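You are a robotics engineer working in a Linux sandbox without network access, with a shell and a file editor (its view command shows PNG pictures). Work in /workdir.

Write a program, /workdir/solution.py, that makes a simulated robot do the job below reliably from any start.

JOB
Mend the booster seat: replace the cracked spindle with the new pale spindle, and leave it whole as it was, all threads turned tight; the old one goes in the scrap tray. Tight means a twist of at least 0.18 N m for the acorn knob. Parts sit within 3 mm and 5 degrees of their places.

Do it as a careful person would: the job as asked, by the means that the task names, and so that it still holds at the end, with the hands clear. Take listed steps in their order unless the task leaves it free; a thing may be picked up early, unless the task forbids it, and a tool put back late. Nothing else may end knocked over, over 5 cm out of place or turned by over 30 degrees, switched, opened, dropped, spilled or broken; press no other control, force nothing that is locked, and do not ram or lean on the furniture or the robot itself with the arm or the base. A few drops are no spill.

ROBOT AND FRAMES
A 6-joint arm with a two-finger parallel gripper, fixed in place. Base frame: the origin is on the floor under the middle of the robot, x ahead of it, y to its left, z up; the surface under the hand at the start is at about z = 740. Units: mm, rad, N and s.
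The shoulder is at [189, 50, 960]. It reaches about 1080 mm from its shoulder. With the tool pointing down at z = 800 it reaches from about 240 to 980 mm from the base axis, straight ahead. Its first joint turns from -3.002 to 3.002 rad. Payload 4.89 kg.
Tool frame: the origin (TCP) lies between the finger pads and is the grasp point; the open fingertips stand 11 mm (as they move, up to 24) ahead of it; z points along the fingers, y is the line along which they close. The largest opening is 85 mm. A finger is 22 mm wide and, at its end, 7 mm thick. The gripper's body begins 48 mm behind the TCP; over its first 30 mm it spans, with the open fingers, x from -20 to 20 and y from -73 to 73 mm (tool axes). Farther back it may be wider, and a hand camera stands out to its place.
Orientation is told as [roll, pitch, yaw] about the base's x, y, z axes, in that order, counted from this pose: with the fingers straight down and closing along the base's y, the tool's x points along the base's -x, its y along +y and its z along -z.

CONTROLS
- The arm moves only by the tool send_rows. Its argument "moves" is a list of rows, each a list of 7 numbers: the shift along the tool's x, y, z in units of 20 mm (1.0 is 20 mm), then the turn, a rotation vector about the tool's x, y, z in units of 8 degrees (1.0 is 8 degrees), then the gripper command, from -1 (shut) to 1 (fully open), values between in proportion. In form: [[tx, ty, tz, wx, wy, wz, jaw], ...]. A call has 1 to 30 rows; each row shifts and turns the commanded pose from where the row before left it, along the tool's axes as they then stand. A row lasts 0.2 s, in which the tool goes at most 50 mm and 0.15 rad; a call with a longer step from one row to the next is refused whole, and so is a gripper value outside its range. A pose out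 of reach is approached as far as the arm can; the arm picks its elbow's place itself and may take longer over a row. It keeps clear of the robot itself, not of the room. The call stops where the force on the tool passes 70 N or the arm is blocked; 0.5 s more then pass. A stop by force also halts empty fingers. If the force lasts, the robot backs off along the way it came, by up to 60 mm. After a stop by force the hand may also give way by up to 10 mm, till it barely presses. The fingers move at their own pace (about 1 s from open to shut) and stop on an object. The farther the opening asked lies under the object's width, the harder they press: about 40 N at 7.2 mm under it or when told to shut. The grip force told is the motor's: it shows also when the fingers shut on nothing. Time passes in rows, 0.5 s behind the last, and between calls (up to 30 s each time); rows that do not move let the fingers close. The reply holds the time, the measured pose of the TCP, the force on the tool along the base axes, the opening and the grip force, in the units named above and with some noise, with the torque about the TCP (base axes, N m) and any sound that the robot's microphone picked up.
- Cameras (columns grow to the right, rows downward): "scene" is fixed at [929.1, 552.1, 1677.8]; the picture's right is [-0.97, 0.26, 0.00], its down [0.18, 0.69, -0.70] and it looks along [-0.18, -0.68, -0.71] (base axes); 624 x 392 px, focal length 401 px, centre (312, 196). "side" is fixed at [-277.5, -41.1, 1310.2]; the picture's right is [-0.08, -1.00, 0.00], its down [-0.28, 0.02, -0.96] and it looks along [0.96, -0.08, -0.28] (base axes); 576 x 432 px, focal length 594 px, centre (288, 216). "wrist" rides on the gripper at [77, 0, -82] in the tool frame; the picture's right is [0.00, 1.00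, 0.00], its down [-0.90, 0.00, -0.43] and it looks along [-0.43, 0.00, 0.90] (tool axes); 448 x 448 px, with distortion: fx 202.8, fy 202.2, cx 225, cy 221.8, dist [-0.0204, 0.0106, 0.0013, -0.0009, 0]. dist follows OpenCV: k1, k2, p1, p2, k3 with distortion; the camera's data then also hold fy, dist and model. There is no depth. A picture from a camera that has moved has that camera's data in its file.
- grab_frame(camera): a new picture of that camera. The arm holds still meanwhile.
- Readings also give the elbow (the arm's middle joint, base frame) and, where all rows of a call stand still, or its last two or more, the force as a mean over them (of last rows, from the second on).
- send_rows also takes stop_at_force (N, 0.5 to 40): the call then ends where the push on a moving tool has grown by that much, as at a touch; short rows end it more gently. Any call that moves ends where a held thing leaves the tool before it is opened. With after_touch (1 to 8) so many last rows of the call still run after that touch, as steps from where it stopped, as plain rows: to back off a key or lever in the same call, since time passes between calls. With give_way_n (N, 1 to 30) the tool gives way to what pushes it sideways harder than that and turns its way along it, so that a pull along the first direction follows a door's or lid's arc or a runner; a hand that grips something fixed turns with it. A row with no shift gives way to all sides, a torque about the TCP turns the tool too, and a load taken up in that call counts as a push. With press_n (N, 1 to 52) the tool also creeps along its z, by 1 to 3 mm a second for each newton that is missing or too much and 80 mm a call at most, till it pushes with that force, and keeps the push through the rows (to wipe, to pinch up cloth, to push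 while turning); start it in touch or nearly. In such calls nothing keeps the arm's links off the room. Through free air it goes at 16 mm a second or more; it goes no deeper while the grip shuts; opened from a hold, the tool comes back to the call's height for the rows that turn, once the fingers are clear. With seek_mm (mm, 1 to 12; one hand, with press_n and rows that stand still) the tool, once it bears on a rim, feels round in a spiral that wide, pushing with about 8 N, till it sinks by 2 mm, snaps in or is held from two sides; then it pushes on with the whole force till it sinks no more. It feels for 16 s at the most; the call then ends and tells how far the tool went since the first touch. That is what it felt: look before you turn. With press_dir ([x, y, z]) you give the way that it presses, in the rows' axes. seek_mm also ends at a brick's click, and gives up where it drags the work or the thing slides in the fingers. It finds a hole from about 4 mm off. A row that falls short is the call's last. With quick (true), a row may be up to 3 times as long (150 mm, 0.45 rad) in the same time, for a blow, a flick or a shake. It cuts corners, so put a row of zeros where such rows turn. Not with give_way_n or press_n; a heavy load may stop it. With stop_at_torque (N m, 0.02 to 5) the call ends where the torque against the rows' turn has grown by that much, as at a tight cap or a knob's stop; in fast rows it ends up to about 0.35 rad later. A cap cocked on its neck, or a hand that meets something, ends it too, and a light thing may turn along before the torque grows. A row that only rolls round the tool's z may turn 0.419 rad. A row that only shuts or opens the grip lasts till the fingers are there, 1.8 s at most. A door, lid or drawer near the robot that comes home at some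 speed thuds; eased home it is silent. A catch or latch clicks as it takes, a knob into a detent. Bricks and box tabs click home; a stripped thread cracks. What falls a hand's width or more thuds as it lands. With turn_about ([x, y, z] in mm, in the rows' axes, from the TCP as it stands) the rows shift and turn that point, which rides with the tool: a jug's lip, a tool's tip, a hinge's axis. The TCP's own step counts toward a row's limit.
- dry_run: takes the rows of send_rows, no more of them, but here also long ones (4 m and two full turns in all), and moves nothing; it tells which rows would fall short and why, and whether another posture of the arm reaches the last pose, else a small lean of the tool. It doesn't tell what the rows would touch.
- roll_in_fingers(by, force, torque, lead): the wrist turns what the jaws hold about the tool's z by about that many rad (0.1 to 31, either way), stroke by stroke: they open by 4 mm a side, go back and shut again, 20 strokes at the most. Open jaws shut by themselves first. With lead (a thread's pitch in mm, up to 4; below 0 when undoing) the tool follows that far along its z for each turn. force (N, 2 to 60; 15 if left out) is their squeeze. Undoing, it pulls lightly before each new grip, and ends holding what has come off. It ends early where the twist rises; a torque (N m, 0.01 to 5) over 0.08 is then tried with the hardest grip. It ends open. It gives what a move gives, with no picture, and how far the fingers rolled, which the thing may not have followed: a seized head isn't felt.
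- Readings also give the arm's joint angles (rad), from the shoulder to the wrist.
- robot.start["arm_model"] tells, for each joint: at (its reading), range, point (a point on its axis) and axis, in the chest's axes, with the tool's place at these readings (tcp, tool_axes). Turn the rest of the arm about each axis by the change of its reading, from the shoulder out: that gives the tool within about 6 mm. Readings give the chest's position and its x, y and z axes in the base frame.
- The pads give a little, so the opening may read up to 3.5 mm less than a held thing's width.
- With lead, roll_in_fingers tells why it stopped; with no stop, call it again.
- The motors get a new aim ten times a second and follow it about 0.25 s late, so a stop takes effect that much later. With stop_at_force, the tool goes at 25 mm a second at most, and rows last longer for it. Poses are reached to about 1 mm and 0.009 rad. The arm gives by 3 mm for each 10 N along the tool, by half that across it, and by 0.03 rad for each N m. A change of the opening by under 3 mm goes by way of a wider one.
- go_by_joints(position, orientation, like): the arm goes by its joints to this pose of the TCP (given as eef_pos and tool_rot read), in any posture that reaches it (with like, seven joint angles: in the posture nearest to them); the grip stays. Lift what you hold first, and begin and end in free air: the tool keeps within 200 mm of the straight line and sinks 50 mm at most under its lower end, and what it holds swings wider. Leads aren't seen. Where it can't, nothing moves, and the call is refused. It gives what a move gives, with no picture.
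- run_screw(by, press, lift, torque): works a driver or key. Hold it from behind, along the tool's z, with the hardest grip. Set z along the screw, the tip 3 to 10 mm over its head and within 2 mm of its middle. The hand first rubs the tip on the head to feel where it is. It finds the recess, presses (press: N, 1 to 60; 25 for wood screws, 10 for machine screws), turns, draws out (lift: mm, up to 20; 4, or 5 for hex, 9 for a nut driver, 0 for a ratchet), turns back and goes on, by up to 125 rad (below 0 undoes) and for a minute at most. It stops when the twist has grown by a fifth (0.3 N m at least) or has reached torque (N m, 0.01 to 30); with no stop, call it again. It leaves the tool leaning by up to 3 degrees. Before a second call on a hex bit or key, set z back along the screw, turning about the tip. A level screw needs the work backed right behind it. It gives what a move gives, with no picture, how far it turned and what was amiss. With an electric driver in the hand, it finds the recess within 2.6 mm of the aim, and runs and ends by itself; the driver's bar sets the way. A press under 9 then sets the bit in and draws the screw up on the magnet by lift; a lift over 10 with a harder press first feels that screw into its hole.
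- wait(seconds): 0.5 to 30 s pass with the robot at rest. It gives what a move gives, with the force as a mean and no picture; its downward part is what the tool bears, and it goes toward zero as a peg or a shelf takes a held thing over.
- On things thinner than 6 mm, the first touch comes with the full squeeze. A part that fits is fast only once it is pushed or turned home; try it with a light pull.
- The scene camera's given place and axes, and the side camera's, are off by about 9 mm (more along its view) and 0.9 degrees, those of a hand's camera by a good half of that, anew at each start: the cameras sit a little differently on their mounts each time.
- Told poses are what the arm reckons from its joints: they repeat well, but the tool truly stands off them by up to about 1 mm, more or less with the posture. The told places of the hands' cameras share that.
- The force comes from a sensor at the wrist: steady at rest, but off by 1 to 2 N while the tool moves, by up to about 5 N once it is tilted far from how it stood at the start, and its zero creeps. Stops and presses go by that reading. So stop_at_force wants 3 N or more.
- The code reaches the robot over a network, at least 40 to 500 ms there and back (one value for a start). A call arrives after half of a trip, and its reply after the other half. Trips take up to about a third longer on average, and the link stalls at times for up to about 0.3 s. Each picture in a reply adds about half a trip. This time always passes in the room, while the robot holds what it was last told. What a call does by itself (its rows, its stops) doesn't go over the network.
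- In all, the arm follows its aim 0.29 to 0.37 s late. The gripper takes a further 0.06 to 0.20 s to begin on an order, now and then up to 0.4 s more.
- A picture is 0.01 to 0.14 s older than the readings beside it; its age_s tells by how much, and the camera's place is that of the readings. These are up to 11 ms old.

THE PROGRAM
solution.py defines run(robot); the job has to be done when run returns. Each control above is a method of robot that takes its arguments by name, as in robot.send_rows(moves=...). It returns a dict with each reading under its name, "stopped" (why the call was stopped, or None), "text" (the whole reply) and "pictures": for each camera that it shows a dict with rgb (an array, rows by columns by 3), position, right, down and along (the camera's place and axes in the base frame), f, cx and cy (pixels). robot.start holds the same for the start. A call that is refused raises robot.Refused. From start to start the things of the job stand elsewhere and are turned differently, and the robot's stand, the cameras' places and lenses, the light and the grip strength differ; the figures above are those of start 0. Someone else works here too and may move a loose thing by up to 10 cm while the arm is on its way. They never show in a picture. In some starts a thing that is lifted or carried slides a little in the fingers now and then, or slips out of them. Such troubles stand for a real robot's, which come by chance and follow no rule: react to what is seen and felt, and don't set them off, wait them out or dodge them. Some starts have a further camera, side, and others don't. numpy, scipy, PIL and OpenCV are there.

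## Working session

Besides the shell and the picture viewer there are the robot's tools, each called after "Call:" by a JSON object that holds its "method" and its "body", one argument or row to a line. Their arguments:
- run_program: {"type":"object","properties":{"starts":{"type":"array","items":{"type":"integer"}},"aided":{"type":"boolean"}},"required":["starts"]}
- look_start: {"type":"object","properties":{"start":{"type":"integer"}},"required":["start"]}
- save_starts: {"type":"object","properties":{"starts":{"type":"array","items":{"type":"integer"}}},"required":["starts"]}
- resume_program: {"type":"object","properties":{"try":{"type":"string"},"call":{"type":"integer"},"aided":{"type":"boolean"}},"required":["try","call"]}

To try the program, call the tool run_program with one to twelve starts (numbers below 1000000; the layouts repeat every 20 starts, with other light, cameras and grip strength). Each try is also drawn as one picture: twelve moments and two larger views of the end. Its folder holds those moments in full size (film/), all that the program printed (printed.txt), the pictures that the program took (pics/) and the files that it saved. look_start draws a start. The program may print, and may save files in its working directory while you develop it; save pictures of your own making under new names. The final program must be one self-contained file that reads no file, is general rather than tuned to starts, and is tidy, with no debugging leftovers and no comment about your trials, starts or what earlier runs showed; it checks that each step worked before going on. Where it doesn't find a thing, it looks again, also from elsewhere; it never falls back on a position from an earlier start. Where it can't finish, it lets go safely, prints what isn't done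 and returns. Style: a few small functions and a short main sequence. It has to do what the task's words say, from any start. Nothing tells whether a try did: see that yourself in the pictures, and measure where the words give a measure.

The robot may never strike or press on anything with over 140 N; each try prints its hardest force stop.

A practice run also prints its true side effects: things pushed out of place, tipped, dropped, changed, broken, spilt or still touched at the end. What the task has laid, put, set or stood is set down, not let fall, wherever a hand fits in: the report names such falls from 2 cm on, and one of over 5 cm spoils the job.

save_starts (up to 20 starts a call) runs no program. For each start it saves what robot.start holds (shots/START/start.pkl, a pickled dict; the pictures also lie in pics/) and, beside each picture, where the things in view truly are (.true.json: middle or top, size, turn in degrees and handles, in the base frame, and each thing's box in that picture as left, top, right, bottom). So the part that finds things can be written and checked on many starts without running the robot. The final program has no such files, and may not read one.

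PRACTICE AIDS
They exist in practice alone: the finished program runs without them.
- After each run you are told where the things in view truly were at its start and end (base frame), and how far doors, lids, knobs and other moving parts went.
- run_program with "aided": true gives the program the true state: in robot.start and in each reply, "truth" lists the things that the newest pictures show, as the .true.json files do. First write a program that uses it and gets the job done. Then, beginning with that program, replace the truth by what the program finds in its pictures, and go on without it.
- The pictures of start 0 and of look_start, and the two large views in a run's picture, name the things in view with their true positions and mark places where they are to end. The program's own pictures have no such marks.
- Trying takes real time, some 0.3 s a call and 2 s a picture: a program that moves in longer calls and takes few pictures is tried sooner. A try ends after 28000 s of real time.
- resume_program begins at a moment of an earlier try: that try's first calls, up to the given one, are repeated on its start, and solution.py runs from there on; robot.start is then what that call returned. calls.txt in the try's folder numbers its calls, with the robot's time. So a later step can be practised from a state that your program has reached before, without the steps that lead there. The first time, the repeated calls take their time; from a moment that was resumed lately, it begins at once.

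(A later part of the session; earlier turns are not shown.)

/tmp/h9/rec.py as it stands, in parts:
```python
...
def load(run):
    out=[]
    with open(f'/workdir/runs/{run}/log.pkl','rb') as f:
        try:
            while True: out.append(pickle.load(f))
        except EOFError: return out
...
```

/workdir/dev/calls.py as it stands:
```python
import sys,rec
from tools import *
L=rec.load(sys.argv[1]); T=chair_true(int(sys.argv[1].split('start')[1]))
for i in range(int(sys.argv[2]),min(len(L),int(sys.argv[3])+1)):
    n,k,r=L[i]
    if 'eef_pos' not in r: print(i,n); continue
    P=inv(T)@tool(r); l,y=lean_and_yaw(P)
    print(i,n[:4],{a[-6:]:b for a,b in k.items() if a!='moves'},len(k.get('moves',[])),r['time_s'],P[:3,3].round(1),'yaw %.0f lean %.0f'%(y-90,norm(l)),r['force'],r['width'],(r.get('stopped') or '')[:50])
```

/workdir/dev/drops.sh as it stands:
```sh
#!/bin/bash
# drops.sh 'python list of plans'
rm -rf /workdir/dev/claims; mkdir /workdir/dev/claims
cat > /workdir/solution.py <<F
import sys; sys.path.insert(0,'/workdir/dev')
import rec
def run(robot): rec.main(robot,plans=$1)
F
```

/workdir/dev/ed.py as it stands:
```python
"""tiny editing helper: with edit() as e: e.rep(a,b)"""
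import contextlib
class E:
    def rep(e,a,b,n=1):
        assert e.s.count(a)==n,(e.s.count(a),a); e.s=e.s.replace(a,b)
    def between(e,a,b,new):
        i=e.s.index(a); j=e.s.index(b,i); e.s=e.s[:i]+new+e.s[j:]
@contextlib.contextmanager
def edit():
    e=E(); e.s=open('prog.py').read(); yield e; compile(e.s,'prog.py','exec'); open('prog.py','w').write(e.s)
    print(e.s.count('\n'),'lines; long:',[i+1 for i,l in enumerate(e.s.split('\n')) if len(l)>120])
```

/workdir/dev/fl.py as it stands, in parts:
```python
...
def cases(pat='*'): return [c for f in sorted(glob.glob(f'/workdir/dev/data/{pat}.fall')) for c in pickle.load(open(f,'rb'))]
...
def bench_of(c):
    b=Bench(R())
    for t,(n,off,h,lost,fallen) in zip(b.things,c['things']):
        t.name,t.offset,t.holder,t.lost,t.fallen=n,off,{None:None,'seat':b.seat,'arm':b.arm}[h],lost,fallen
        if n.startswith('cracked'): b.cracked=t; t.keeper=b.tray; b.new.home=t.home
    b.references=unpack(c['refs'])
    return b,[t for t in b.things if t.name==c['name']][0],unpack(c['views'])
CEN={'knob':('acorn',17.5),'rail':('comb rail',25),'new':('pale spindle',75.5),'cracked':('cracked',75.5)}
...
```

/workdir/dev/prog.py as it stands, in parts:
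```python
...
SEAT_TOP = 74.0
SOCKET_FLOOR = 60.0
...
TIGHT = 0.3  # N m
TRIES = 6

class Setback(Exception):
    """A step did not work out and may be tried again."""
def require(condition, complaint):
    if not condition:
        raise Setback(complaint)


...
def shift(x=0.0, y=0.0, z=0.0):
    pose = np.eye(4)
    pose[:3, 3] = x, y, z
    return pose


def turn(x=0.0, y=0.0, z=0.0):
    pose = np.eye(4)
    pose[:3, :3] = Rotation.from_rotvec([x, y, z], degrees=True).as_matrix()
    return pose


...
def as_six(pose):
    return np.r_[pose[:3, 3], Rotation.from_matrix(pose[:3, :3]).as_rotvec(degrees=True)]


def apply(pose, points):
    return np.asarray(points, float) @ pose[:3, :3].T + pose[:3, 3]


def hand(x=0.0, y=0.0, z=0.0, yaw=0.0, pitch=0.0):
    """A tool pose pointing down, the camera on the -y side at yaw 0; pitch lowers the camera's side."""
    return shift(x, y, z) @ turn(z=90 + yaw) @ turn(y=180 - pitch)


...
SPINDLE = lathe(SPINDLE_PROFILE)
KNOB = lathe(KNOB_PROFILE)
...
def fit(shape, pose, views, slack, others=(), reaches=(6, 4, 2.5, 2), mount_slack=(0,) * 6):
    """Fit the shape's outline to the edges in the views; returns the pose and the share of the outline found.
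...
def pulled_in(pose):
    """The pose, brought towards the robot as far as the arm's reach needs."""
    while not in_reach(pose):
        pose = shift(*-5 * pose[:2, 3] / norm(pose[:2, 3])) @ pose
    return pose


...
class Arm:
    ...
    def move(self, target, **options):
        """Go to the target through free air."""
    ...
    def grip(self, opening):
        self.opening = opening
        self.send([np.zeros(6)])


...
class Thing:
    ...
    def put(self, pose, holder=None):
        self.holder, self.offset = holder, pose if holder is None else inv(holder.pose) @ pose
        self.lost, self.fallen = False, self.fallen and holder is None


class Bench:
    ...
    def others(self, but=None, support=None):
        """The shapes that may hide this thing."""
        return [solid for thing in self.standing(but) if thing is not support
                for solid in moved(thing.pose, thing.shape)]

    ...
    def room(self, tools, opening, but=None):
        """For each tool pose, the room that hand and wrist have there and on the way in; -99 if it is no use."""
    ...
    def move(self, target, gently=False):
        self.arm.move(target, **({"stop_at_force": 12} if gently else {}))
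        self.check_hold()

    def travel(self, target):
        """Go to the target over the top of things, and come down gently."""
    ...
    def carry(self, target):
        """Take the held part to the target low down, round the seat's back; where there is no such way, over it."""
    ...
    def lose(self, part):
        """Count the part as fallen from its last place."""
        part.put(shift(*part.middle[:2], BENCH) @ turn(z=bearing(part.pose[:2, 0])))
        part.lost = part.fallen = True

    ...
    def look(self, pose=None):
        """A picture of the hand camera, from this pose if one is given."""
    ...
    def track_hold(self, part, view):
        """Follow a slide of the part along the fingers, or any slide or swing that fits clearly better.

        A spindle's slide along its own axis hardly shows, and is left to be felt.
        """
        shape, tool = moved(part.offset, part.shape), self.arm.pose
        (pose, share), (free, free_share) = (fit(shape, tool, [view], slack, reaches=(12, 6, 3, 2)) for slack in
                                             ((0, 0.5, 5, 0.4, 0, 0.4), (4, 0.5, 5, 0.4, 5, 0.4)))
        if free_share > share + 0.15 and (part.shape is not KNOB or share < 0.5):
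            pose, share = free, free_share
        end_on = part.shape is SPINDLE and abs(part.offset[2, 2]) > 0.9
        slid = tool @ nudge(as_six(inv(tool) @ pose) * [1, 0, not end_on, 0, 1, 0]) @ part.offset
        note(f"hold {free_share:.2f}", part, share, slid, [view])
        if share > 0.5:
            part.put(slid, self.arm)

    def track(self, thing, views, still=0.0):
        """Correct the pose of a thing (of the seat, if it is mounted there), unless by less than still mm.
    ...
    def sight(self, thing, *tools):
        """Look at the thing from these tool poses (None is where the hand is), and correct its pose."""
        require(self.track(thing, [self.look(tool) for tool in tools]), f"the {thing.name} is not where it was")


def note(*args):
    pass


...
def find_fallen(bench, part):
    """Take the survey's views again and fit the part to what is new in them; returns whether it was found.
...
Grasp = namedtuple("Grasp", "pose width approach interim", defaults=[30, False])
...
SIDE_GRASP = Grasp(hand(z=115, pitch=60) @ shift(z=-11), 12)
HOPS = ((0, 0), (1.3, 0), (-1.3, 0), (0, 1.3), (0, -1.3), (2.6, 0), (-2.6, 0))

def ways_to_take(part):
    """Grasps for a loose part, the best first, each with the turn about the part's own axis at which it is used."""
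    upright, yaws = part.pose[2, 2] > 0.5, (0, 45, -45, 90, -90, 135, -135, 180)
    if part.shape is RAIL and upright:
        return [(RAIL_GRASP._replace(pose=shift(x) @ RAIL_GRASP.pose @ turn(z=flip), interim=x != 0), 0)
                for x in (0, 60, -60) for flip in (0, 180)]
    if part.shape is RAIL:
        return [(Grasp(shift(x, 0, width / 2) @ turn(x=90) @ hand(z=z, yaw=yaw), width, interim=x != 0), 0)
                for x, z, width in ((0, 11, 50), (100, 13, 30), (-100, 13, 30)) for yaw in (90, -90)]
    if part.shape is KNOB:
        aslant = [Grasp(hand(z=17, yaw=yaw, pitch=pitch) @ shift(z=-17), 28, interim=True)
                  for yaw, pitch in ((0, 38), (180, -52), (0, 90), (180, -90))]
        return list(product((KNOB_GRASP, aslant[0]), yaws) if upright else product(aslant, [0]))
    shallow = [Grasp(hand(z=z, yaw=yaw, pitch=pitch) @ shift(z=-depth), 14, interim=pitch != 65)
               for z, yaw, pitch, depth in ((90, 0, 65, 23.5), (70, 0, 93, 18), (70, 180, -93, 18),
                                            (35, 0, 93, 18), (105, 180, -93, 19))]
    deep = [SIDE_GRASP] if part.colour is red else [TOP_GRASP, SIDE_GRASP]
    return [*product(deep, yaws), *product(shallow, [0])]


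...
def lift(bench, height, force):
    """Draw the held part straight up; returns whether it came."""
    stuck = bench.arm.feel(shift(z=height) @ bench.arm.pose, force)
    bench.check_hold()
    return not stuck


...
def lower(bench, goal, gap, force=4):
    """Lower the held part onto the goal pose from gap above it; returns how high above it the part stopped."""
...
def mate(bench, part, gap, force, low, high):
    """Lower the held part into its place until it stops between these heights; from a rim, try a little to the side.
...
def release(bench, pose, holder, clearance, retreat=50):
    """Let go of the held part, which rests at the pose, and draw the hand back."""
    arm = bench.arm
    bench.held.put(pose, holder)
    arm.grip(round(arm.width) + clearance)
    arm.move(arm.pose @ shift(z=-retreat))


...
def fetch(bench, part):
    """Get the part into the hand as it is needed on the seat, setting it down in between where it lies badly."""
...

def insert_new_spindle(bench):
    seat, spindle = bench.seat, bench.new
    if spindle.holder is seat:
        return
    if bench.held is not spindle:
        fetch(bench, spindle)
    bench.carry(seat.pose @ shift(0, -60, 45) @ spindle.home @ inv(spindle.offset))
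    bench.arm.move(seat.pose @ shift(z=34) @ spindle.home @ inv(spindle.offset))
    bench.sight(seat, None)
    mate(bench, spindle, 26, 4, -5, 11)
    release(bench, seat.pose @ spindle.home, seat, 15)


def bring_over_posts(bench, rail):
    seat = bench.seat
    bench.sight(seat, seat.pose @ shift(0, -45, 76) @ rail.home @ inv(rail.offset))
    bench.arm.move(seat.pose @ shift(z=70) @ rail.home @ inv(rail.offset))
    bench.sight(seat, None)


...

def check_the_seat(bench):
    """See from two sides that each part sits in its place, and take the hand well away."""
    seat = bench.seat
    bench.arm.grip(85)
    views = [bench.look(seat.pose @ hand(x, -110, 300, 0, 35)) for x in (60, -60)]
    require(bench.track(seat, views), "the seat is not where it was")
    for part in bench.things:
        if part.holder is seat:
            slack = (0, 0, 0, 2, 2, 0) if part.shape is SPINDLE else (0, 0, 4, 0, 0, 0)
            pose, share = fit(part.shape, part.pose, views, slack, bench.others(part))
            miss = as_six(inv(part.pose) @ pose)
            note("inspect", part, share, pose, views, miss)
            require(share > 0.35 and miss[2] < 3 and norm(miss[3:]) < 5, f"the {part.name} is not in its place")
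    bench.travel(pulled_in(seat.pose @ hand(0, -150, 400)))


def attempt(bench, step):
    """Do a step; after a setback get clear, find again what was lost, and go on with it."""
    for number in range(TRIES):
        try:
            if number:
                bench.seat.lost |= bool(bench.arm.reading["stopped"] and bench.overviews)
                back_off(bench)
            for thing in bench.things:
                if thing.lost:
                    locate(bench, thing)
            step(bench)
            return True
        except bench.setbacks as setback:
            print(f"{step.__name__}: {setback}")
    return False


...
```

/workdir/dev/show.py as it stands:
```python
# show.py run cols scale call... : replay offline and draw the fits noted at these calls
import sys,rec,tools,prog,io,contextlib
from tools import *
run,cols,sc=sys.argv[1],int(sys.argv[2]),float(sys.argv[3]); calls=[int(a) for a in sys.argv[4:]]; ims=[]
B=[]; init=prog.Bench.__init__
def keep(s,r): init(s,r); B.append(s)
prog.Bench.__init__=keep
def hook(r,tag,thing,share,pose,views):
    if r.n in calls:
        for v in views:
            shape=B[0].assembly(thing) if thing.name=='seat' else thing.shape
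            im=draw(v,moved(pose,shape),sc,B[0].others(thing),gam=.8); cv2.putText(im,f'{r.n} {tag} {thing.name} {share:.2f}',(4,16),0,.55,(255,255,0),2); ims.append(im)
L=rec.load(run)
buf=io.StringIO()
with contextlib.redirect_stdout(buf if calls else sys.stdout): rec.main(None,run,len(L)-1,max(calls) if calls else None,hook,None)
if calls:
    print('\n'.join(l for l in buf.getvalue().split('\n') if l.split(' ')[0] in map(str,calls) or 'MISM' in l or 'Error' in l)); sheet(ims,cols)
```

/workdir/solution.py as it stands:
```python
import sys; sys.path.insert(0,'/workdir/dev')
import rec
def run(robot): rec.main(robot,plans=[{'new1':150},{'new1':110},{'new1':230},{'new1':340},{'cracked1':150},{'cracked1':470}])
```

```bash
cd /workdir/dev; export OMP_NUM_THREADS=1; (python3 h2.py 036_start14 036_start3 & python3 h2.py 036_start11 036_start6; wait); python3 - <<'E'
from ed import edit
with edit() as e:
    e.between('def insert_new_spindle(','def bring_over_posts(','''def misplaced(bench, parts):
    """Look at the seat from two sides; returns those of the parts that do not sit in their places."""
    seat, wrong = bench.seat, []
    bench.arm.grip(85)
    views = [bench.look(seat.pose @ hand(x, -110, 300, 0, 35)) for x in (60, -60)]
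    require(bench.track(seat, views), "the seat is not where it was")
    for part in parts:
        slack = (0, 0, 0, 2, 2, 0) if part.shape is SPINDLE else (0, 0, 4, 0, 0, 0)
        pose, share = fit(part.shape, part.pose, views, slack, bench.others(part))
        miss = as_six(inv(part.pose) @ pose)
        note("inspect", part, share, pose, views, miss)
        if share < (0.35 if part.shape is KNOB else 0.55) or miss[2] > 3 or norm(miss[3:]) > 5:
            wrong.append(part)
    return wrong


def insert_new_spindle(bench):
    """A narrow grip means that the spindle has slid to its thin end; how far is then felt on the seat's top."""
    arm, seat, spindle = bench.arm, bench.seat, bench.new
    if spindle.holder is seat:
        return
    if bench.held is not spindle:
        fetch(bench, spindle)
    in_front = seat.pose @ shift(0, -60, SEAT_TOP - SOCKET_FLOOR) @ spindle.home
    bench.carry(shift(z=45) @ in_front @ inv(spindle.offset))
    if arm.width < 11:
        spindle.put(shift(z=-lower(bench, in_front, 40, 3)) @ spindle.pose, arm)
        lift(bench, 30, 12)
    bench.move(seat.pose @ shift(z=34) @ spindle.home @ inv(spindle.offset))
    bench.sight(seat, None)
    mate(bench, spindle, 26, 4, -5, 11)
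    release(bench, seat.pose @ spindle.home, seat, 15)
    if misplaced(bench, [spindle]):
        bench.lose(spindle)
        raise Setback("the new spindle does not stand in its socket")


''')
    e.between('def check_the_seat(','def attempt(','''def check_the_seat(bench):
    """See that each part sits in its place, and take the hand well away."""
    wrong = misplaced(bench, [part for part in bench.things if part.holder is bench.seat])
    bench.travel(pulled_in(bench.seat.pose @ hand(0, -150, 400)))
    require(not wrong, "out of place: " + ", ".join(part.name for part in wrong))


''')
    e.between('    shallow = [Grasp(hand(z=z, yaw=yaw, pitch=pitch)','    deep = [SIDE_GRASP]','''    spots = (70, 18, 14), (35, 18, 14), (105, 19, 12), (130, 20, 9), (16, 18, 13)
    shallow = [Grasp(hand(z=90, pitch=65) @ shift(z=-23.5), 14)]
    shallow += [Grasp(hand(z=z, yaw=yaw, pitch=pitch) @ shift(z=-depth), width, interim=True)
                for z, depth, width in spots for yaw, pitch in ((0, 93), (180, -93))]
''')
E
cat > t31.py <<'E'
from fl import *
import warnings; warnings.simplefilter('ignore')
for c in cases('*'):
    if 'spindle' not in c['name']: continue
    b,p,vs=bench_of(c); T=b.seat.pose; name=[v for k,v in CEN.items() if k in c['name']][0][0]
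    ts=[t for t in c['truth'] if name in t['name']]
    if not ts or ts[-1]['tilt']<45 or ts[-1]['centre'][2]<700: continue
    key=(c['run'],c['n']); P=pickle.load(open('data/poses.pk','rb')) if glob.glob('data/poses.pk') else {}
    if key not in P:
        n=len(b.references); it=iter(vs[:n]+(vs[n:] or vs[:2])); b.arm.grip=lambda w:0; b.look=lambda pose=None:next(it); b.aloft=lambda p:p
        find_fallen(b,p); P[key]=None if p.lost else p.pose; pickle.dump(P,open('data/poses.pk','wb'))
    if P[key] is None: print(key,'lost',ts[-1]['centre']); continue
    p.put(P[key]); ways=ways_to_take(p); tools,op=zip(*[(p.pose@turn(z=yaw)@g.pose,g.width+20) for g,yaw in ways])
    print(c['run'],c['name'][:3],apply(inv(T),p.middle).round().astype(int),np.minimum(b.room(tools,op,p),20)[-11:].round().astype(int))
E
python3 t31.py
```

```text
036_start11 1 False
036_start14 1 False
036_start6 1 False
036_start3 1 False
1439 lines; long: []
025_start0 cra [-187  -70   46] [20 20 20 -6 -6 13 13  3  3 -4 -4]
025_start10 new [178 -11  62] [-11  20  20  14  14  10   8   6  -5   6   6]
025_start11 new [-126    3    4] [-32 -33 -33 -26 -11 -99 -99 -99 -99 -15 -19]
025_start13 cra [ -32 -157   82] [ 7  3  3  6  6  4  4 17 17  7  7]
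025_start5 cra [-355   17   22] [-99 -99 -99 -49 -49 -99 -99 -99 -99 -44 -44]
025_start6 new [255 -53   5] [  9  20 -99  -1 -99   9 -99   6 -99  -7 -99]
025_start8 cra [-304 -241    9] [20 20 20 20 20 20 20 20 20 20 20]
027_start4 new [248  -7  10] [ -4   1   1  -5  -5  -4  -4  -7  -7 -18   2]
032_start71 cra [ -24 -148   85] [ 12   8 -99   4   4  10 -99  14 -99  11  11]
033_start64 new [ 27 -57  82] [-15  -6  -6   5   5  -8  -8  -6  -6   6   6]
035_start17 new [ 168 -152    9] [-13 -12 -12   3   3 -14 -14 -14 -14  18  18]
035_start19 cra [-189   44    9] [-99 -16 -99  -1 -99 -29 -99 -17 -99  -7 -99]
035_start7 cra [ -47 -140   82] [7 4 4 5 5 6 6 4 4 6 6]
('036_start11', 227) lost [709.0, -822.0, 748.0]
036_start14 cra [-200   49    5] [-33 -28 -28 -99 -99 -17 -17 -18 -10 -99 -99]
036_start3 new [165  56  10] [ 20  10 -99 -10 -99   8 -99   8 -99 -15 -99]
036_start6 cra [-384  -40   25] [  7 -40 -40 -32 -32 -19 -19   4   4 -25 -25]
```

```bash
cd /workdir/dev; export OMP_NUM_THREADS=1; python3 - <<'E'
from ed import edit
old=open('prog_v15.py').read(); i=old.index('    shallow = [Grasp(hand(z=z'); j=old.index('    deep = [SIDE_GRASP]')
with edit() as e:
    e.between('    spots = (70, 18, 14)','    deep = [SIDE_GRASP]',old[i:j])
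E
cp prog.py prog_v16.py; diff prog_v15.py prog_v16.py | grep -c '^[<>]'; ./drops.sh "[{'new1':340},{'new1':400},{'new1':150},{}]"
```

```text
1438 lines; long: []
47
```

Call:
{"method": "run_program", "body": {
  "starts": [9,15,4,12],
  "aided": true
}}

```text
start 9: the program ran to its end; ended at 890 s after 482 calls; force stops 0; side effects: none; picture: runs/037_start9/film.png
truly, at the start (base frame, mm): dark spindle middle [764.0, -180.0, 875.0], turned -135.0 degrees; pale spindle middle [590.0, -486.0, 825.0], turned -168.0 degrees; dark spindle middle [705.0, -240.0, 875.0], turned -135.0 degrees; dark spindle middle [675.0, -269.0, 875.0], turned -135.0 degrees; comb rail middle [720.0, -225.0, 964.0], turned -135.0 degrees; acorn knob middle [794.0, -150.0, 986.0], turned -135.0 degrees; acorn knob middle [646.0, -299.0, 986.0], turned -135.0 degrees; cracked spindle middle [735.0, -210.0, 875.0], turned -135.0 degrees; scrap top [926.0, 7.0, 744.0], turned -133.0 degrees
truly, at the end (base frame, mm): dark spindle middle [765.0, -180.0, 875.0], turned -135.0 degrees; pale spindle middle [341.0, -372.0, 748.0], turned 135.0 degrees; dark spindle middle [705.0, -239.0, 875.0], turned -135.0 degrees; dark spindle middle [676.0, -269.0, 875.0], turned -135.0 degrees; comb rail middle [370.0, -465.0, 765.0], turned -135.0 degrees; acorn knob middle [540.0, -355.0, 757.0], turned 10.0 degrees; acorn knob middle [443.0, -219.0, 757.0], turned 32.0 degrees; cracked spindle middle [949.0, -10.0, 752.0], turned 148.0 degrees; scrap top [925.0, 9.0, 744.0], turned -132.0 degrees; spindle stand middle [590.0, -486.0, 752.0], turned -168.0 degrees; booster seat middle [664.0, -169.0, 860.0], turned -135.0 degrees
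plan {'new1': 400}
 DROP new1 call 203 [ 53. -62. 254.]
insert_new_spindle: the held thing left the tool
insert_new_spindle: the new spindle is not where it was
insert_new_spindle: the new spindle is not between the fingers
insert_new_spindle: the new spindle does not go into its place
insert_new_spindle: the new spindle does not go into its place
insert_new_spindle: the new spindle does not go into its place
Not done: insert new spindle, put on rail, screw on left knob, screw on right knob, check the seat
calls 482 real 1119

start 15: the program ran to its end; ended at 792 s after 363 calls; force stops 0; side effects: none; picture: runs/037_start15/film.png
truly, at the start (base frame, mm): dark spindle middle [800.0, -286.0, 875.0], turned -135.0 degrees; pale spindle middle [478.0, -399.0, 825.0], turned -152.0 degrees; dark spindle middle [740.0, -346.0, 875.0], turned -135.0 degrees; dark spindle middle [711.0, -375.0, 875.0], turned -135.0 degrees; comb rail middle [755.0, -331.0, 964.0], turned -135.0 degrees; acorn knob middle [829.0, -257.0, 986.0], turned -135.0 degrees; acorn knob middle [681.0, -405.0, 986.0], turned -135.0 degrees; cracked spindle middle [770.0, -316.0, 875.0], turned -135.0 degrees; scrap top [962.0, -99.0, 744.0], turned -133.0 degrees
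truly, at the end (base frame, mm): dark spindle middle [800.0, -287.0, 875.0], turned -135.0 degrees; pale spindle middle [770.0, -317.0, 875.0], turned -152.0 degrees; dark spindle middle [741.0, -347.0, 875.0], turned -135.0 degrees; dark spindle middle [712.0, -376.0, 875.0], turned -135.0 degrees; comb rail middle [756.0, -332.0, 964.0], turned -135.0 degrees; acorn knob middle [830.0, -257.0, 986.0], turned 160.0 degrees; acorn knob middle [682.0, -406.0, 986.0], turned 151.0 degrees; cracked spindle middle [963.0, -101.0, 752.0], turned 135.0 degrees; scrap top [959.0, -97.0, 744.0], turned -134.0 degrees; booster seat middle [700.0, -276.0, 860.0], turned -135.0 degrees
The seat is mended and the cracked spindle lies in the tray.
calls 363 real 1098

start 4: the program ran to its end; ended at 900 s after 407 calls; force stops 0; side effects: none; picture: runs/037_start4/film.png
truly, at the start (base frame, mm): dark spindle middle [729.0, -145.0, 875.0], turned -135.0 degrees; pale spindle middle [503.0, -442.0, 825.0], turned -137.0 degrees; dark spindle middle [670.0, -204.0, 875.0], turned -135.0 degrees; dark spindle middle [640.0, -234.0, 875.0], turned -135.0 degrees; comb rail middle [684.0, -190.0, 964.0], turned -135.0 degrees; acorn knob middle [759.0, -115.0, 986.0], turned -135.0 degrees; acorn knob middle [610.0, -264.0, 986.0], turned -135.0 degrees; cracked spindle middle [699.0, -175.0, 875.0], turned -135.0 degrees; scrap top [891.0, 42.0, 744.0], turned -133.0 degrees
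truly, at the end (base frame, mm): dark spindle middle [729.0, -147.0, 875.0], turned -135.0 degrees; pale spindle middle [699.0, -177.0, 875.0], turned 77.0 degrees; dark spindle middle [669.0, -206.0, 875.0], turned -135.0 degrees; dark spindle middle [640.0, -236.0, 875.0], turned -135.0 degrees; comb rail middle [684.0, -192.0, 964.0], turned -135.0 degrees; acorn knob middle [759.0, -117.0, 986.0], turned 155.0 degrees; acorn knob middle [610.0, -266.0, 986.0], turned -47.0 degrees; cracked spindle middle [896.0, 40.0, 752.0], turned -40.0 degrees; scrap top [889.0, 44.0, 744.0], turned -132.0 degrees; booster seat middle [629.0, -136.0, 860.0], turned -135.0 degrees
plan {'new1': 340}
 DROP new1 call 204 [ 89. -63. 255.]
insert_new_spindle: the held thing left the tool
The seat is mended and the cracked spindle lies in the tray.
calls 407 real 1187

start 12: the program ran to its end; ended at 960 s after 421 calls; force stops 0; side effects: none; picture: runs/037_start12/film.png
truly, at the start (base frame, mm): dark spindle middle [870.0, -215.0, 875.0], turned -135.0 degrees; pale spindle middle [629.0, -387.0, 825.0], turned -105.0 degrees; dark spindle middle [811.0, -275.0, 875.0], turned -135.0 degrees; dark spindle middle [781.0, -305.0, 875.0], turned -135.0 degrees; comb rail middle [826.0, -260.0, 964.0], turned -135.0 degrees; acorn knob middle [900.0, -186.0, 986.0], turned -135.0 degrees; acorn knob middle [752.0, -334.0, 986.0], turned -135.0 degrees; cracked spindle middle [841.0, -245.0, 875.0], turned -135.0 degrees; scrap top [1032.0, -28.0, 744.0], turned -133.0 degrees
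truly, at the end (base frame, mm): dark spindle middle [869.0, -216.0, 875.0], turned -135.0 degrees; pale spindle middle [839.0, -246.0, 875.0], turned 31.0 degrees; dark spindle middle [809.0, -275.0, 875.0], turned -135.0 degrees; dark spindle middle [779.0, -305.0, 875.0], turned -135.0 degrees; comb rail middle [824.0, -261.0, 964.0], turned -135.0 degrees; acorn knob middle [898.0, -186.0, 986.0], turned -49.0 degrees; acorn knob middle [749.0, -335.0, 986.0], turned 27.0 degrees; cracked spindle middle [1048.0, -52.0, 752.0], turned -55.0 degrees; scrap top [1031.0, -26.0, 744.0], turned -134.0 degrees; booster seat middle [768.0, -204.0, 860.0], turned -135.0 degrees
plan {'new1': 150}
 DROP new1 call 206 [157. -52. 254.]
insert_new_spindle: the held thing left the tool
The seat is mended and the cracked spindle lies in the tray.
calls 421 real 1264
```

```bash
cd /workdir/dev; export OMP_NUM_THREADS=1; grep -h "inspect new" ../runs/037_*/notes.txt | cut -c1-120; awk '$1>=203' ../runs/037_start9/notes.txt | grep -E "new spindle" | grep -v "^ #" | cut -c1-170 | head -24
```

```text
268 563s inspect new spindle 0.87 err [ 1.5 -1.   0.5] tilt 0 [ 0.  0.  0. -0. -0. -0.]
419 955s inspect new spindle 0.89 err [ 0.7 -1.7  0.5] tilt 0 [ 0.   0.   0.   0.1 -0.1 -0. ]
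214 433s inspect new spindle 0.84 err [0.1 0.6 0.5] tilt 0 [-0.   0.   0.  -0.2  0.   0. ]
361 787s inspect new spindle 0.95 err [-1.  -1.1  0.5] tilt 0 [-0.   0.   0.   1.1 -0.2 -0. ]
258 525s inspect new spindle 0.82 err [0.  0.4 0.5] tilt 0 [ 0.   0.   0.  -0.1  0.   0. ]
405 896s inspect new spindle 0.85 err [-1.1 -0.6  0.5] tilt 0 [ 0.  -0.   0.   1.  -0.2 -0. ]
225 439s changed new spindle 0.67 err [-1.   1.4  3.5] tilt 93
231 462s fallen new spindle 0.64 err [10.3  7.1  2.4] tilt 93
231 462s room new spindle 0.00  [-99.  -99.  -99.  -99.  -99.  -99.  -99.  -99.  -17.  -99.  -99.  -99.  -99.  -99.  -99.  -99.  -13.2 -11.4 -11.4   6.2  11.8]
235 484s track new spindle 0.49 err [7.9 5.8 2.4] tilt 93
256 518s changed new spindle 0.55 err [1.1 3.1 2. ] tilt 93
262 540s fallen new spindle 0.62 err [-7.6 -3.2  1.8] tilt 93
262 540s room new spindle 0.00  [-99.  -99.  -99.  -99.  -99.  -99.  -99.  -99.   -6.3 -99.  -99.  -99.  -99.  -99.  -99.  -99.   -9.3   7.9   7.9  -6.4  -9.4]
266 564s track new spindle 0.56 err [-6.7 -3.2  1.8] tilt 93
270 568s track new spindle 0.46 err [-6.8 -3.2  1.8] tilt 93
291 601s changed new spindle 0.65 err [-0.9  1.5  2.9] tilt 93
297 624s fallen new spindle 0.66 err [-0.6  1.5  0.1] tilt 93
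297 624s room new spindle 0.00  [-99.  -99.  -99.  -99.  -99.  -99.  -99.  -99.  -99.  -99.  -99.  -99.  -99.  -99.  -99.  -99.  -17.6  -8.6  -8.6   0.1  15.6]
301 648s track new spindle 0.58 err [-0.3  1.3  0.1] tilt 93
305 652s track new spindle 0.63 err [-5.1 -1.8  0.1] tilt 93
311 674s hold 0.67 new spindle 0.80 err [5.5 0.  4.6] tilt 91 [-0.  -4.4 -0. ]
315 679s lowered new spindle 4.86 
317 681s room new spindle 0.00  [-99. -99. -99. -99. -99. -99. -99. -99. -99. -99. -99. -99. -99. -99. -99. -99.  20.  20.  20.  20.  20.]
322 690s track new spindle 0.65 err [-0.9  1.4 -0.5] tilt 93
326 695s track new spindle 0.52 err [-0.8  1.3 -0.5] tilt 93
329 700s carry new spindle 1.00 
332 706s hold 0.79 new spindle 0.73 err [0.2 2.7 1.3] tilt 0 [-0.   2.5  0. ]
336 712s lowered new spindle 15.15 
337 712s hold 0.85 new spindle 0.84 err [-0.3  3.3  1.3] tilt 0 [-0.   0.9  0. ]
337 712s mate new spindle 14.75 
```

```bash
cd /workdir/dev; export OMP_NUM_THREADS=1; awk '$1>=329 && $1<=385' ../runs/037_start9/notes.txt | grep -E "hold|mate" | cut -c1-100; python3 calls.py 037_start9 324 338 | cut -c1-120; python3 show.py 037_start9 3 0.8 301 326 332 337 >/dev/null
```

```text
332 706s hold 0.79 new spindle 0.73 err [0.2 2.7 1.3] tilt 0 [-0.   2.5  0. ]
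337 712s hold 0.85 new spindle 0.84 err [-0.3  3.3  1.3] tilt 0 [-0.   0.9  0. ]
337 712s mate new spindle 14.75 
343 718s hold 0.86 new spindle 0.84 err [-0.3  4.1  1.1] tilt 1 [-0.   0.1 -0. ]
343 718s mate new spindle 14.57 
349 725s hold 0.83 new spindle 0.78 err [-0.3  4.3 -0.2] tilt 1 [ 0. -0.  0.]
349 725s mate new spindle 14.26 
355 731s hold 0.87 new spindle 0.83 err [-0.5  4.5 -0.2] tilt 2 [-0.   0.5 -0. ]
355 731s mate new spindle 14.32 
361 738s hold 0.80 new spindle 0.81 err [-0.7  4.5 -0.4] tilt 2 [-0.   0.4 -0. ]
361 738s mate new spindle 14.11 
367 744s hold 0.88 new spindle 0.80 err [-0.   4.7  0.7] tilt 1 [ 0.  -0.3  0. ]
367 744s mate new spindle 14.25 
373 751s hold 0.85 new spindle 0.80 err [-0.4  5.  -0.4] tilt 2 [ 0.   0.2 -0. ]
373 751s mate new spindle 14.15 
380 760s hold 0.84 new spindle 0.80 err [-0.5  5.4 -0.1] tilt 2 [-0.   0.5  0. ]
385 765s hold 0.84 new spindle 0.83 err [-0.5  4.8 -0.3] tilt 2 [ 0.  -0.6 -0. ]
385 765s mate new spindle 14.18 
324 send {} 2 692.9 [ 407.7 -160.4   54.5] yaw -89 lean 28 [1.7, -0.4, 0.8] 34.0 
325 send {'_force': 5} 1 694.9 [ 393.3 -160.6   27.2] yaw -89 lean 28 [2.1, -0.6, 1.4] 34.0 
326 grab_frame
327 send {} 1 696.5 [ 393.3 -160.6   27.3] yaw -89 lean 28 [2.2, -0.4, 1.3] 14.4 
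328 send {'_force': 12} 1 698.1 [ 393.4 -160.9   49.6] yaw -89 lean 28 [1.8, 0.2, 0.0] 14.4 
329 send {} 6 700.0 [ 393.3 -159.9  218.3] yaw -90 lean 28 [2.1, -0.1, 0.1] 14.4 
330 send {} 22 705.2 [-20.5 -80.4 218.3] yaw -0 lean 65 [-2.0, -2.0, -0.3] 14.0 
331 send {} 3 706.5 [-21.6 -20.8 193.4] yaw -0 lean 65 [-2.1, -1.5, 0.0] 14.0 
332 grab_frame
333 send {} 2 707.9 [-21.3 -23.8 191.2] yaw 0 lean 65 [-1.7, -2.0, 0.3] 14.0 
334 send {} 2 709.0 [-22.1 -24.3 189.2] yaw 0 lean 65 [-2.0, -1.6, -0.4] 14.0 
335 send {} 2 710.1 [-21.7 -23.8 186. ] yaw 0 lean 65 [-2.2, -1.6, -0.1] 14.0 
336 send {'_force': 4} 1 711.6 [-22.  -23.9 175.8] yaw 0 lean 65 [-2.0, -2.0, 1.0] 14.0 stopped in row 1: the force on t
337 grab_frame
338 send {'_force': 15} 1 713.3 [-21.7 -24.3 191.9] yaw 0 lean 65 [-2.2, -2.2, -0.5] 14.0 
```

View /workdir/v/m.png

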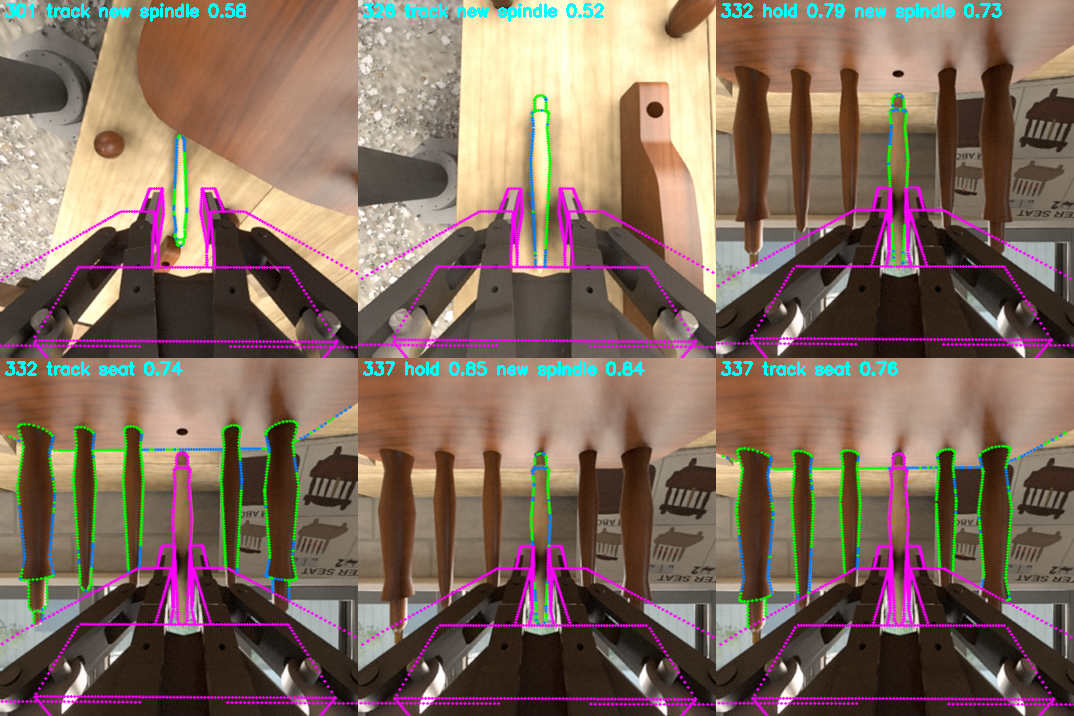

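```bash
cd /workdir/dev; export OMP_NUM_THREADS=1; python3 - <<'E'
from ed import edit
with edit() as e:
    e.rep('''        A spindle's slide along its own axis hardly shows, and is left to be felt.
''','''        A spindle's small slides hardly show, nor any along its own axis; they are left to be felt.
''')
    e.rep('''            pose, share = free, free_share
        end_on''','''            pose, share = free, free_share
        elif part.shape is SPINDLE:
            return
        end_on''')
    e.rep('(2.6, 0), (-2.6, 0))','(2.6, 0), (-2.6, 0), (3.9, 0), (-3.9, 0))')
    e.rep('TRIES = 6','TRIES = 8')
E
cp prog.py prog_v17.py; ./drops.sh "[{'new1':400},{'new1':400},{'new1':330},{'new1':120},{'cracked1':60},{'new1':200}]"
```

```text
1440 lines; long: []
```

Call:
{"method": "run_program", "body": {
  "starts": [9,8,16,18,10,13],
  "aided": true
}}

```text
start 9: the program ran to its end; ended at 839 s after 386 calls; force stops 0; side effects: none; picture: runs/038_start9/film.png
truly, at the start (base frame, mm): dark spindle middle [764.0, -180.0, 875.0], turned -135.0 degrees; pale spindle middle [590.0, -486.0, 825.0], turned -168.0 degrees; dark spindle middle [705.0, -240.0, 875.0], turned -135.0 degrees; dark spindle middle [675.0, -269.0, 875.0], turned -135.0 degrees; comb rail middle [720.0, -225.0, 964.0], turned -135.0 degrees; acorn knob middle [794.0, -150.0, 986.0], turned -135.0 degrees; acorn knob middle [646.0, -299.0, 986.0], turned -135.0 degrees; cracked spindle middle [735.0, -210.0, 875.0], turned -135.0 degrees; scrap top [926.0, 7.0, 744.0], turned -133.0 degrees
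truly, at the end (base frame, mm): dark spindle middle [765.0, -180.0, 875.0], turned -135.0 degrees; pale spindle middle [504.0, -365.0, 748.0], turned -135.0 degrees; dark spindle middle [705.0, -239.0, 875.0], turned -135.0 degrees; dark spindle middle [676.0, -269.0, 875.0], turned -135.0 degrees; comb rail middle [371.0, -464.0, 765.0], turned -135.0 degrees; acorn knob middle [540.0, -354.0, 757.0], turned 1.0 degrees; acorn knob middle [450.0, -283.0, 754.0], turned 64.0 degrees; cracked spindle middle [952.0, -13.0, 752.0], turned 144.0 degrees; scrap top [926.0, 7.0, 744.0], turned -133.0 degrees; spindle stand middle [590.0, -486.0, 752.0], turned -168.0 degrees; booster seat middle [664.0, -169.0, 860.0], turned -135.0 degrees
plan {'new1': 120}
 DROP new1 call 204 [263.  61. 254.]
insert_new_spindle: the held thing left the tool
insert_new_spindle: the fallen new spindle was not found
insert_new_spindle: the fallen new spindle was not found
insert_new_spindle: the fallen new spindle was not found
insert_new_spindle: the fallen new spindle was not found
insert_new_spindle: the fallen new spindle was not found
insert_new_spindle: the fallen new spindle was not found
insert_new_spindle: the fallen new spindle was not found
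Not done: insert new spindle, put on rail, screw on left knob, screw on right knob, check the seat
calls 386 real 934

start 8: the program ran to its end; ended at 942 s after 416 calls; force stops 0; side effects: none; picture: runs/038_start8/film.png
truly, at the start (base frame, mm): dark spindle middle [658.0, -216.0, 875.0], turned -135.0 degrees; pale spindle middle [462.0, -399.0, 825.0], turned -149.0 degrees; dark spindle middle [599.0, -275.0, 875.0], turned -135.0 degrees; dark spindle middle [569.0, -305.0, 875.0], turned -135.0 degrees; comb rail middle [614.0, -260.0, 964.0], turned -135.0 degrees; acorn knob middle [688.0, -186.0, 986.0], turned -135.0 degrees; acorn knob middle [540.0, -334.0, 986.0], turned -135.0 degrees; cracked spindle middle [629.0, -245.0, 875.0], turned -135.0 degrees; scrap top [820.0, -28.0, 744.0], turned -133.0 degrees; booster seat middle [558.0, -204.0, 860.0], turned -135.0 degrees; spindle stand middle [462.0, -399.0, 752.0], turned -149.0 degrees
truly, at the end (base frame, mm): dark spindle middle [658.0, -218.0, 875.0], turned -135.0 degrees; pale spindle middle [628.0, -247.0, 875.0], turned 110.0 degrees; dark spindle middle [598.0, -277.0, 875.0], turned -135.0 degrees; dark spindle middle [568.0, -306.0, 875.0], turned -135.0 degrees; comb rail middle [613.0, -262.0, 964.0], turned -136.0 degrees; acorn knob middle [688.0, -188.0, 986.0], turned 98.0 degrees; acorn knob middle [538.0, -336.0, 986.0], turned 150.0 degrees; cracked spindle middle [819.0, -25.0, 752.0], turned -43.0 degrees; scrap top [820.0, -28.0, 744.0], turned -133.0 degrees; booster seat middle [558.0, -206.0, 860.0], turned -136.0 degrees
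plan {'new1': 200}
 DROP new1 call 206 [163. -65. 254.]
insert_new_spindle: the held thing left the tool
The seat is mended and the cracked spindle lies in the tray.
calls 416 real 1028

start 16: the program ran to its end; ended at 995 s after 454 calls; force stops 0; side effects: none; picture: runs/038_start16/film.png
truly, at the start (base frame, mm): dark spindle middle [800.0, -216.0, 875.0], turned -135.0 degrees; pale spindle middle [604.0, -440.0, 825.0], turned -153.0 degrees; dark spindle middle [740.0, -275.0, 875.0], turned -135.0 degrees; dark spindle middle [711.0, -305.0, 875.0], turned -135.0 degrees; comb rail middle [755.0, -260.0, 964.0], turned -135.0 degrees; acorn knob middle [829.0, -186.0, 986.0], turned -135.0 degrees; acorn knob middle [681.0, -334.0, 986.0], turned -135.0 degrees; cracked spindle middle [770.0, -245.0, 875.0], turned -135.0 degrees; scrap top [962.0, -28.0, 744.0], turned -133.0 degrees
truly, at the end (base frame, mm): dark spindle middle [800.0, -214.0, 875.0], turned -135.0 degrees; pale spindle middle [771.0, -244.0, 875.0], turned 93.0 degrees; dark spindle middle [741.0, -274.0, 875.0], turned -135.0 degrees; dark spindle middle [712.0, -304.0, 875.0], turned -135.0 degrees; comb rail middle [756.0, -259.0, 964.0], turned -135.0 degrees; acorn knob middle [830.0, -185.0, 986.0], turned 75.0 degrees; acorn knob middle [682.0, -334.0, 986.0], turned 34.0 degrees; cracked spindle middle [986.0, -44.0, 752.0], turned 147.0 degrees; scrap top [960.0, -26.0, 744.0], turned -132.0 degrees; booster seat middle [700.0, -204.0, 860.0], turned -135.0 degrees
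plan {'new1': 400}
 DROP new1 call 205 [-21. -60. 253.]
insert_new_spindle: the held thing left the tool
insert_new_spindle: the new spindle is not between the fingers
The seat is mended and the cracked spindle lies in the tray.
calls 454 real 1108

start 18: the program ran to its end; ended at 955 s after 445 calls; force stops 0; side effects: none; picture: runs/038_start18/film.png
truly, at the start (base frame, mm): dark spindle middle [800.0, -145.0, 875.0], turned -135.0 degrees; pale spindle middle [458.0, -270.0, 825.0], turned -139.0 degrees; dark spindle middle [740.0, -204.0, 875.0], turned -135.0 degrees; dark spindle middle [711.0, -234.0, 875.0], turned -135.0 degrees; comb rail middle [755.0, -190.0, 964.0], turned -135.0 degrees; acorn knob middle [829.0, -115.0, 986.0], turned -135.0 degrees; acorn knob middle [681.0, -264.0, 986.0], turned -135.0 degrees; cracked spindle middle [770.0, -175.0, 875.0], turned -135.0 degrees; scrap top [962.0, 42.0, 744.0], turned -133.0 degrees; booster seat middle [699.0, -134.0, 860.0], turned -135.0 degrees; spindle stand middle [458.0, -270.0, 752.0], turned -139.0 degrees
truly, at the end (base frame, mm): dark spindle middle [799.0, -147.0, 875.0], turned -136.0 degrees; pale spindle middle [769.0, -176.0, 875.0], turned 75.0 degrees; dark spindle middle [739.0, -205.0, 875.0], turned -136.0 degrees; dark spindle middle [709.0, -235.0, 875.0], turned -136.0 degrees; comb rail middle [754.0, -191.0, 964.0], turned -136.0 degrees; acorn knob middle [829.0, -117.0, 986.0], turned -66.0 degrees; acorn knob middle [679.0, -264.0, 986.0], turned -25.0 degrees; cracked spindle middle [981.0, 20.0, 752.0], turned -54.0 degrees; scrap top [960.0, 44.0, 744.0], turned -134.0 degrees; booster seat middle [699.0, -134.0,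 860.0], turned -136.0 degrees
plan {'new1': 330}
 DROP new1 call 203 [ 50. -83. 254.]
insert_new_spindle: the held thing left the tool
insert_new_spindle: the new spindle is not between the fingers
The seat is mended and the cracked spindle lies in the tray.
calls 445 real 1070

start 10: the program ran to its end; ended at 1054 s after 385 calls; force stops 0; side effects: none; picture: runs/038_start10/film.png
truly, at the start (base frame, mm): dark spindle middle [835.0, -251.0, 875.0], turned -135.0 degrees; pale spindle middle [623.0, -442.0, 825.0], turned -164.0 degrees; dark spindle middle [776.0, -310.0, 875.0], turned -135.0 degrees; dark spindle middle [746.0, -340.0, 875.0], turned -135.0 degrees; comb rail middle [791.0, -295.0, 964.0], turned -135.0 degrees; acorn knob middle [865.0, -221.0, 986.0], turned -135.0 degrees; acorn knob middle [716.0, -370.0, 986.0], turned -135.0 degrees; cracked spindle middle [805.0, -281.0, 875.0], turned -135.0 degrees; scrap top [997.0, -63.0, 744.0], turned -133.0 degrees
truly, at the end (base frame, mm): dark spindle middle [836.0, -250.0, 875.0], turned -135.0 degrees; pale spindle middle [807.0, -279.0, 875.0], turned -123.0 degrees; dark spindle middle [777.0, -310.0, 875.0], turned -135.0 degrees; dark spindle middle [748.0, -340.0, 875.0], turned -135.0 degrees; comb rail middle [792.0, -295.0, 964.0], turned -135.0 degrees; acorn knob middle [866.0, -220.0, 986.0], turned -30.0 degrees; acorn knob middle [718.0, -369.0, 986.0], turned -7.0 degrees; cracked spindle middle [1016.0, -82.0, 752.0], turned -55.0 degrees; scrap top [995.0, -62.0, 744.0], turned -134.0 degrees; booster seat middle [736.0, -239.0, 860.0], turned -135.0 degrees
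plan {'new1': 400}
 DROP new1 call 207 [-21.   0. 234.]
insert_new_spindle: the held thing left the tool
The seat is mended and the cracked spindle lies in the tray.
calls 385 real 1139

start 13: the program ran to its end; ended at 1058 s after 408 calls; force stops 0; side effects: none; picture: runs/038_start13/film.png
truly, at the start (base frame, mm): dark spindle middle [764.0, -251.0, 875.0], turned -135.0 degrees; pale spindle middle [516.0, -427.0, 825.0], turned -153.0 degrees; dark spindle middle [705.0, -310.0, 875.0], turned -135.0 degrees; dark spindle middle [675.0, -340.0, 875.0], turned -135.0 degrees; comb rail middle [720.0, -295.0, 964.0], turned -135.0 degrees; acorn knob middle [794.0, -221.0, 986.0], turned -135.0 degrees; acorn knob middle [646.0, -370.0, 986.0], turned -135.0 degrees; cracked spindle middle [735.0, -281.0, 875.0], turned -135.0 degrees; scrap top [926.0, -63.0, 744.0], turned -133.0 degrees
truly, at the end (base frame, mm): dark spindle middle [764.0, -252.0, 875.0], turned -135.0 degrees; pale spindle middle [734.0, -281.0, 875.0], turned -152.0 degrees; dark spindle middle [704.0, -311.0, 875.0], turned -135.0 degrees; dark spindle middle [674.0, -340.0, 875.0], turned -135.0 degrees; comb rail middle [719.0, -296.0, 964.0], turned -135.0 degrees; acorn knob middle [794.0, -222.0, 986.0], turned 78.0 degrees; acorn knob middle [645.0, -370.0, 986.0], turned 73.0 degrees; cracked spindle middle [931.0, -65.0, 752.0], turned 138.0 degrees; scrap top [926.0, -63.0, 744.0], turned -133.0 degrees; booster seat middle [664.0, -240.0, 860.0], turned -135.0 degrees
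plan {'cracked1': 60}
 DROP cracked1 call 170 [-22. -44. 217.]
scrap_cracked_spindle: the held thing left the tool
The seat is mended and the cracked spindle lies in the tray.
calls 408 real 1161
```

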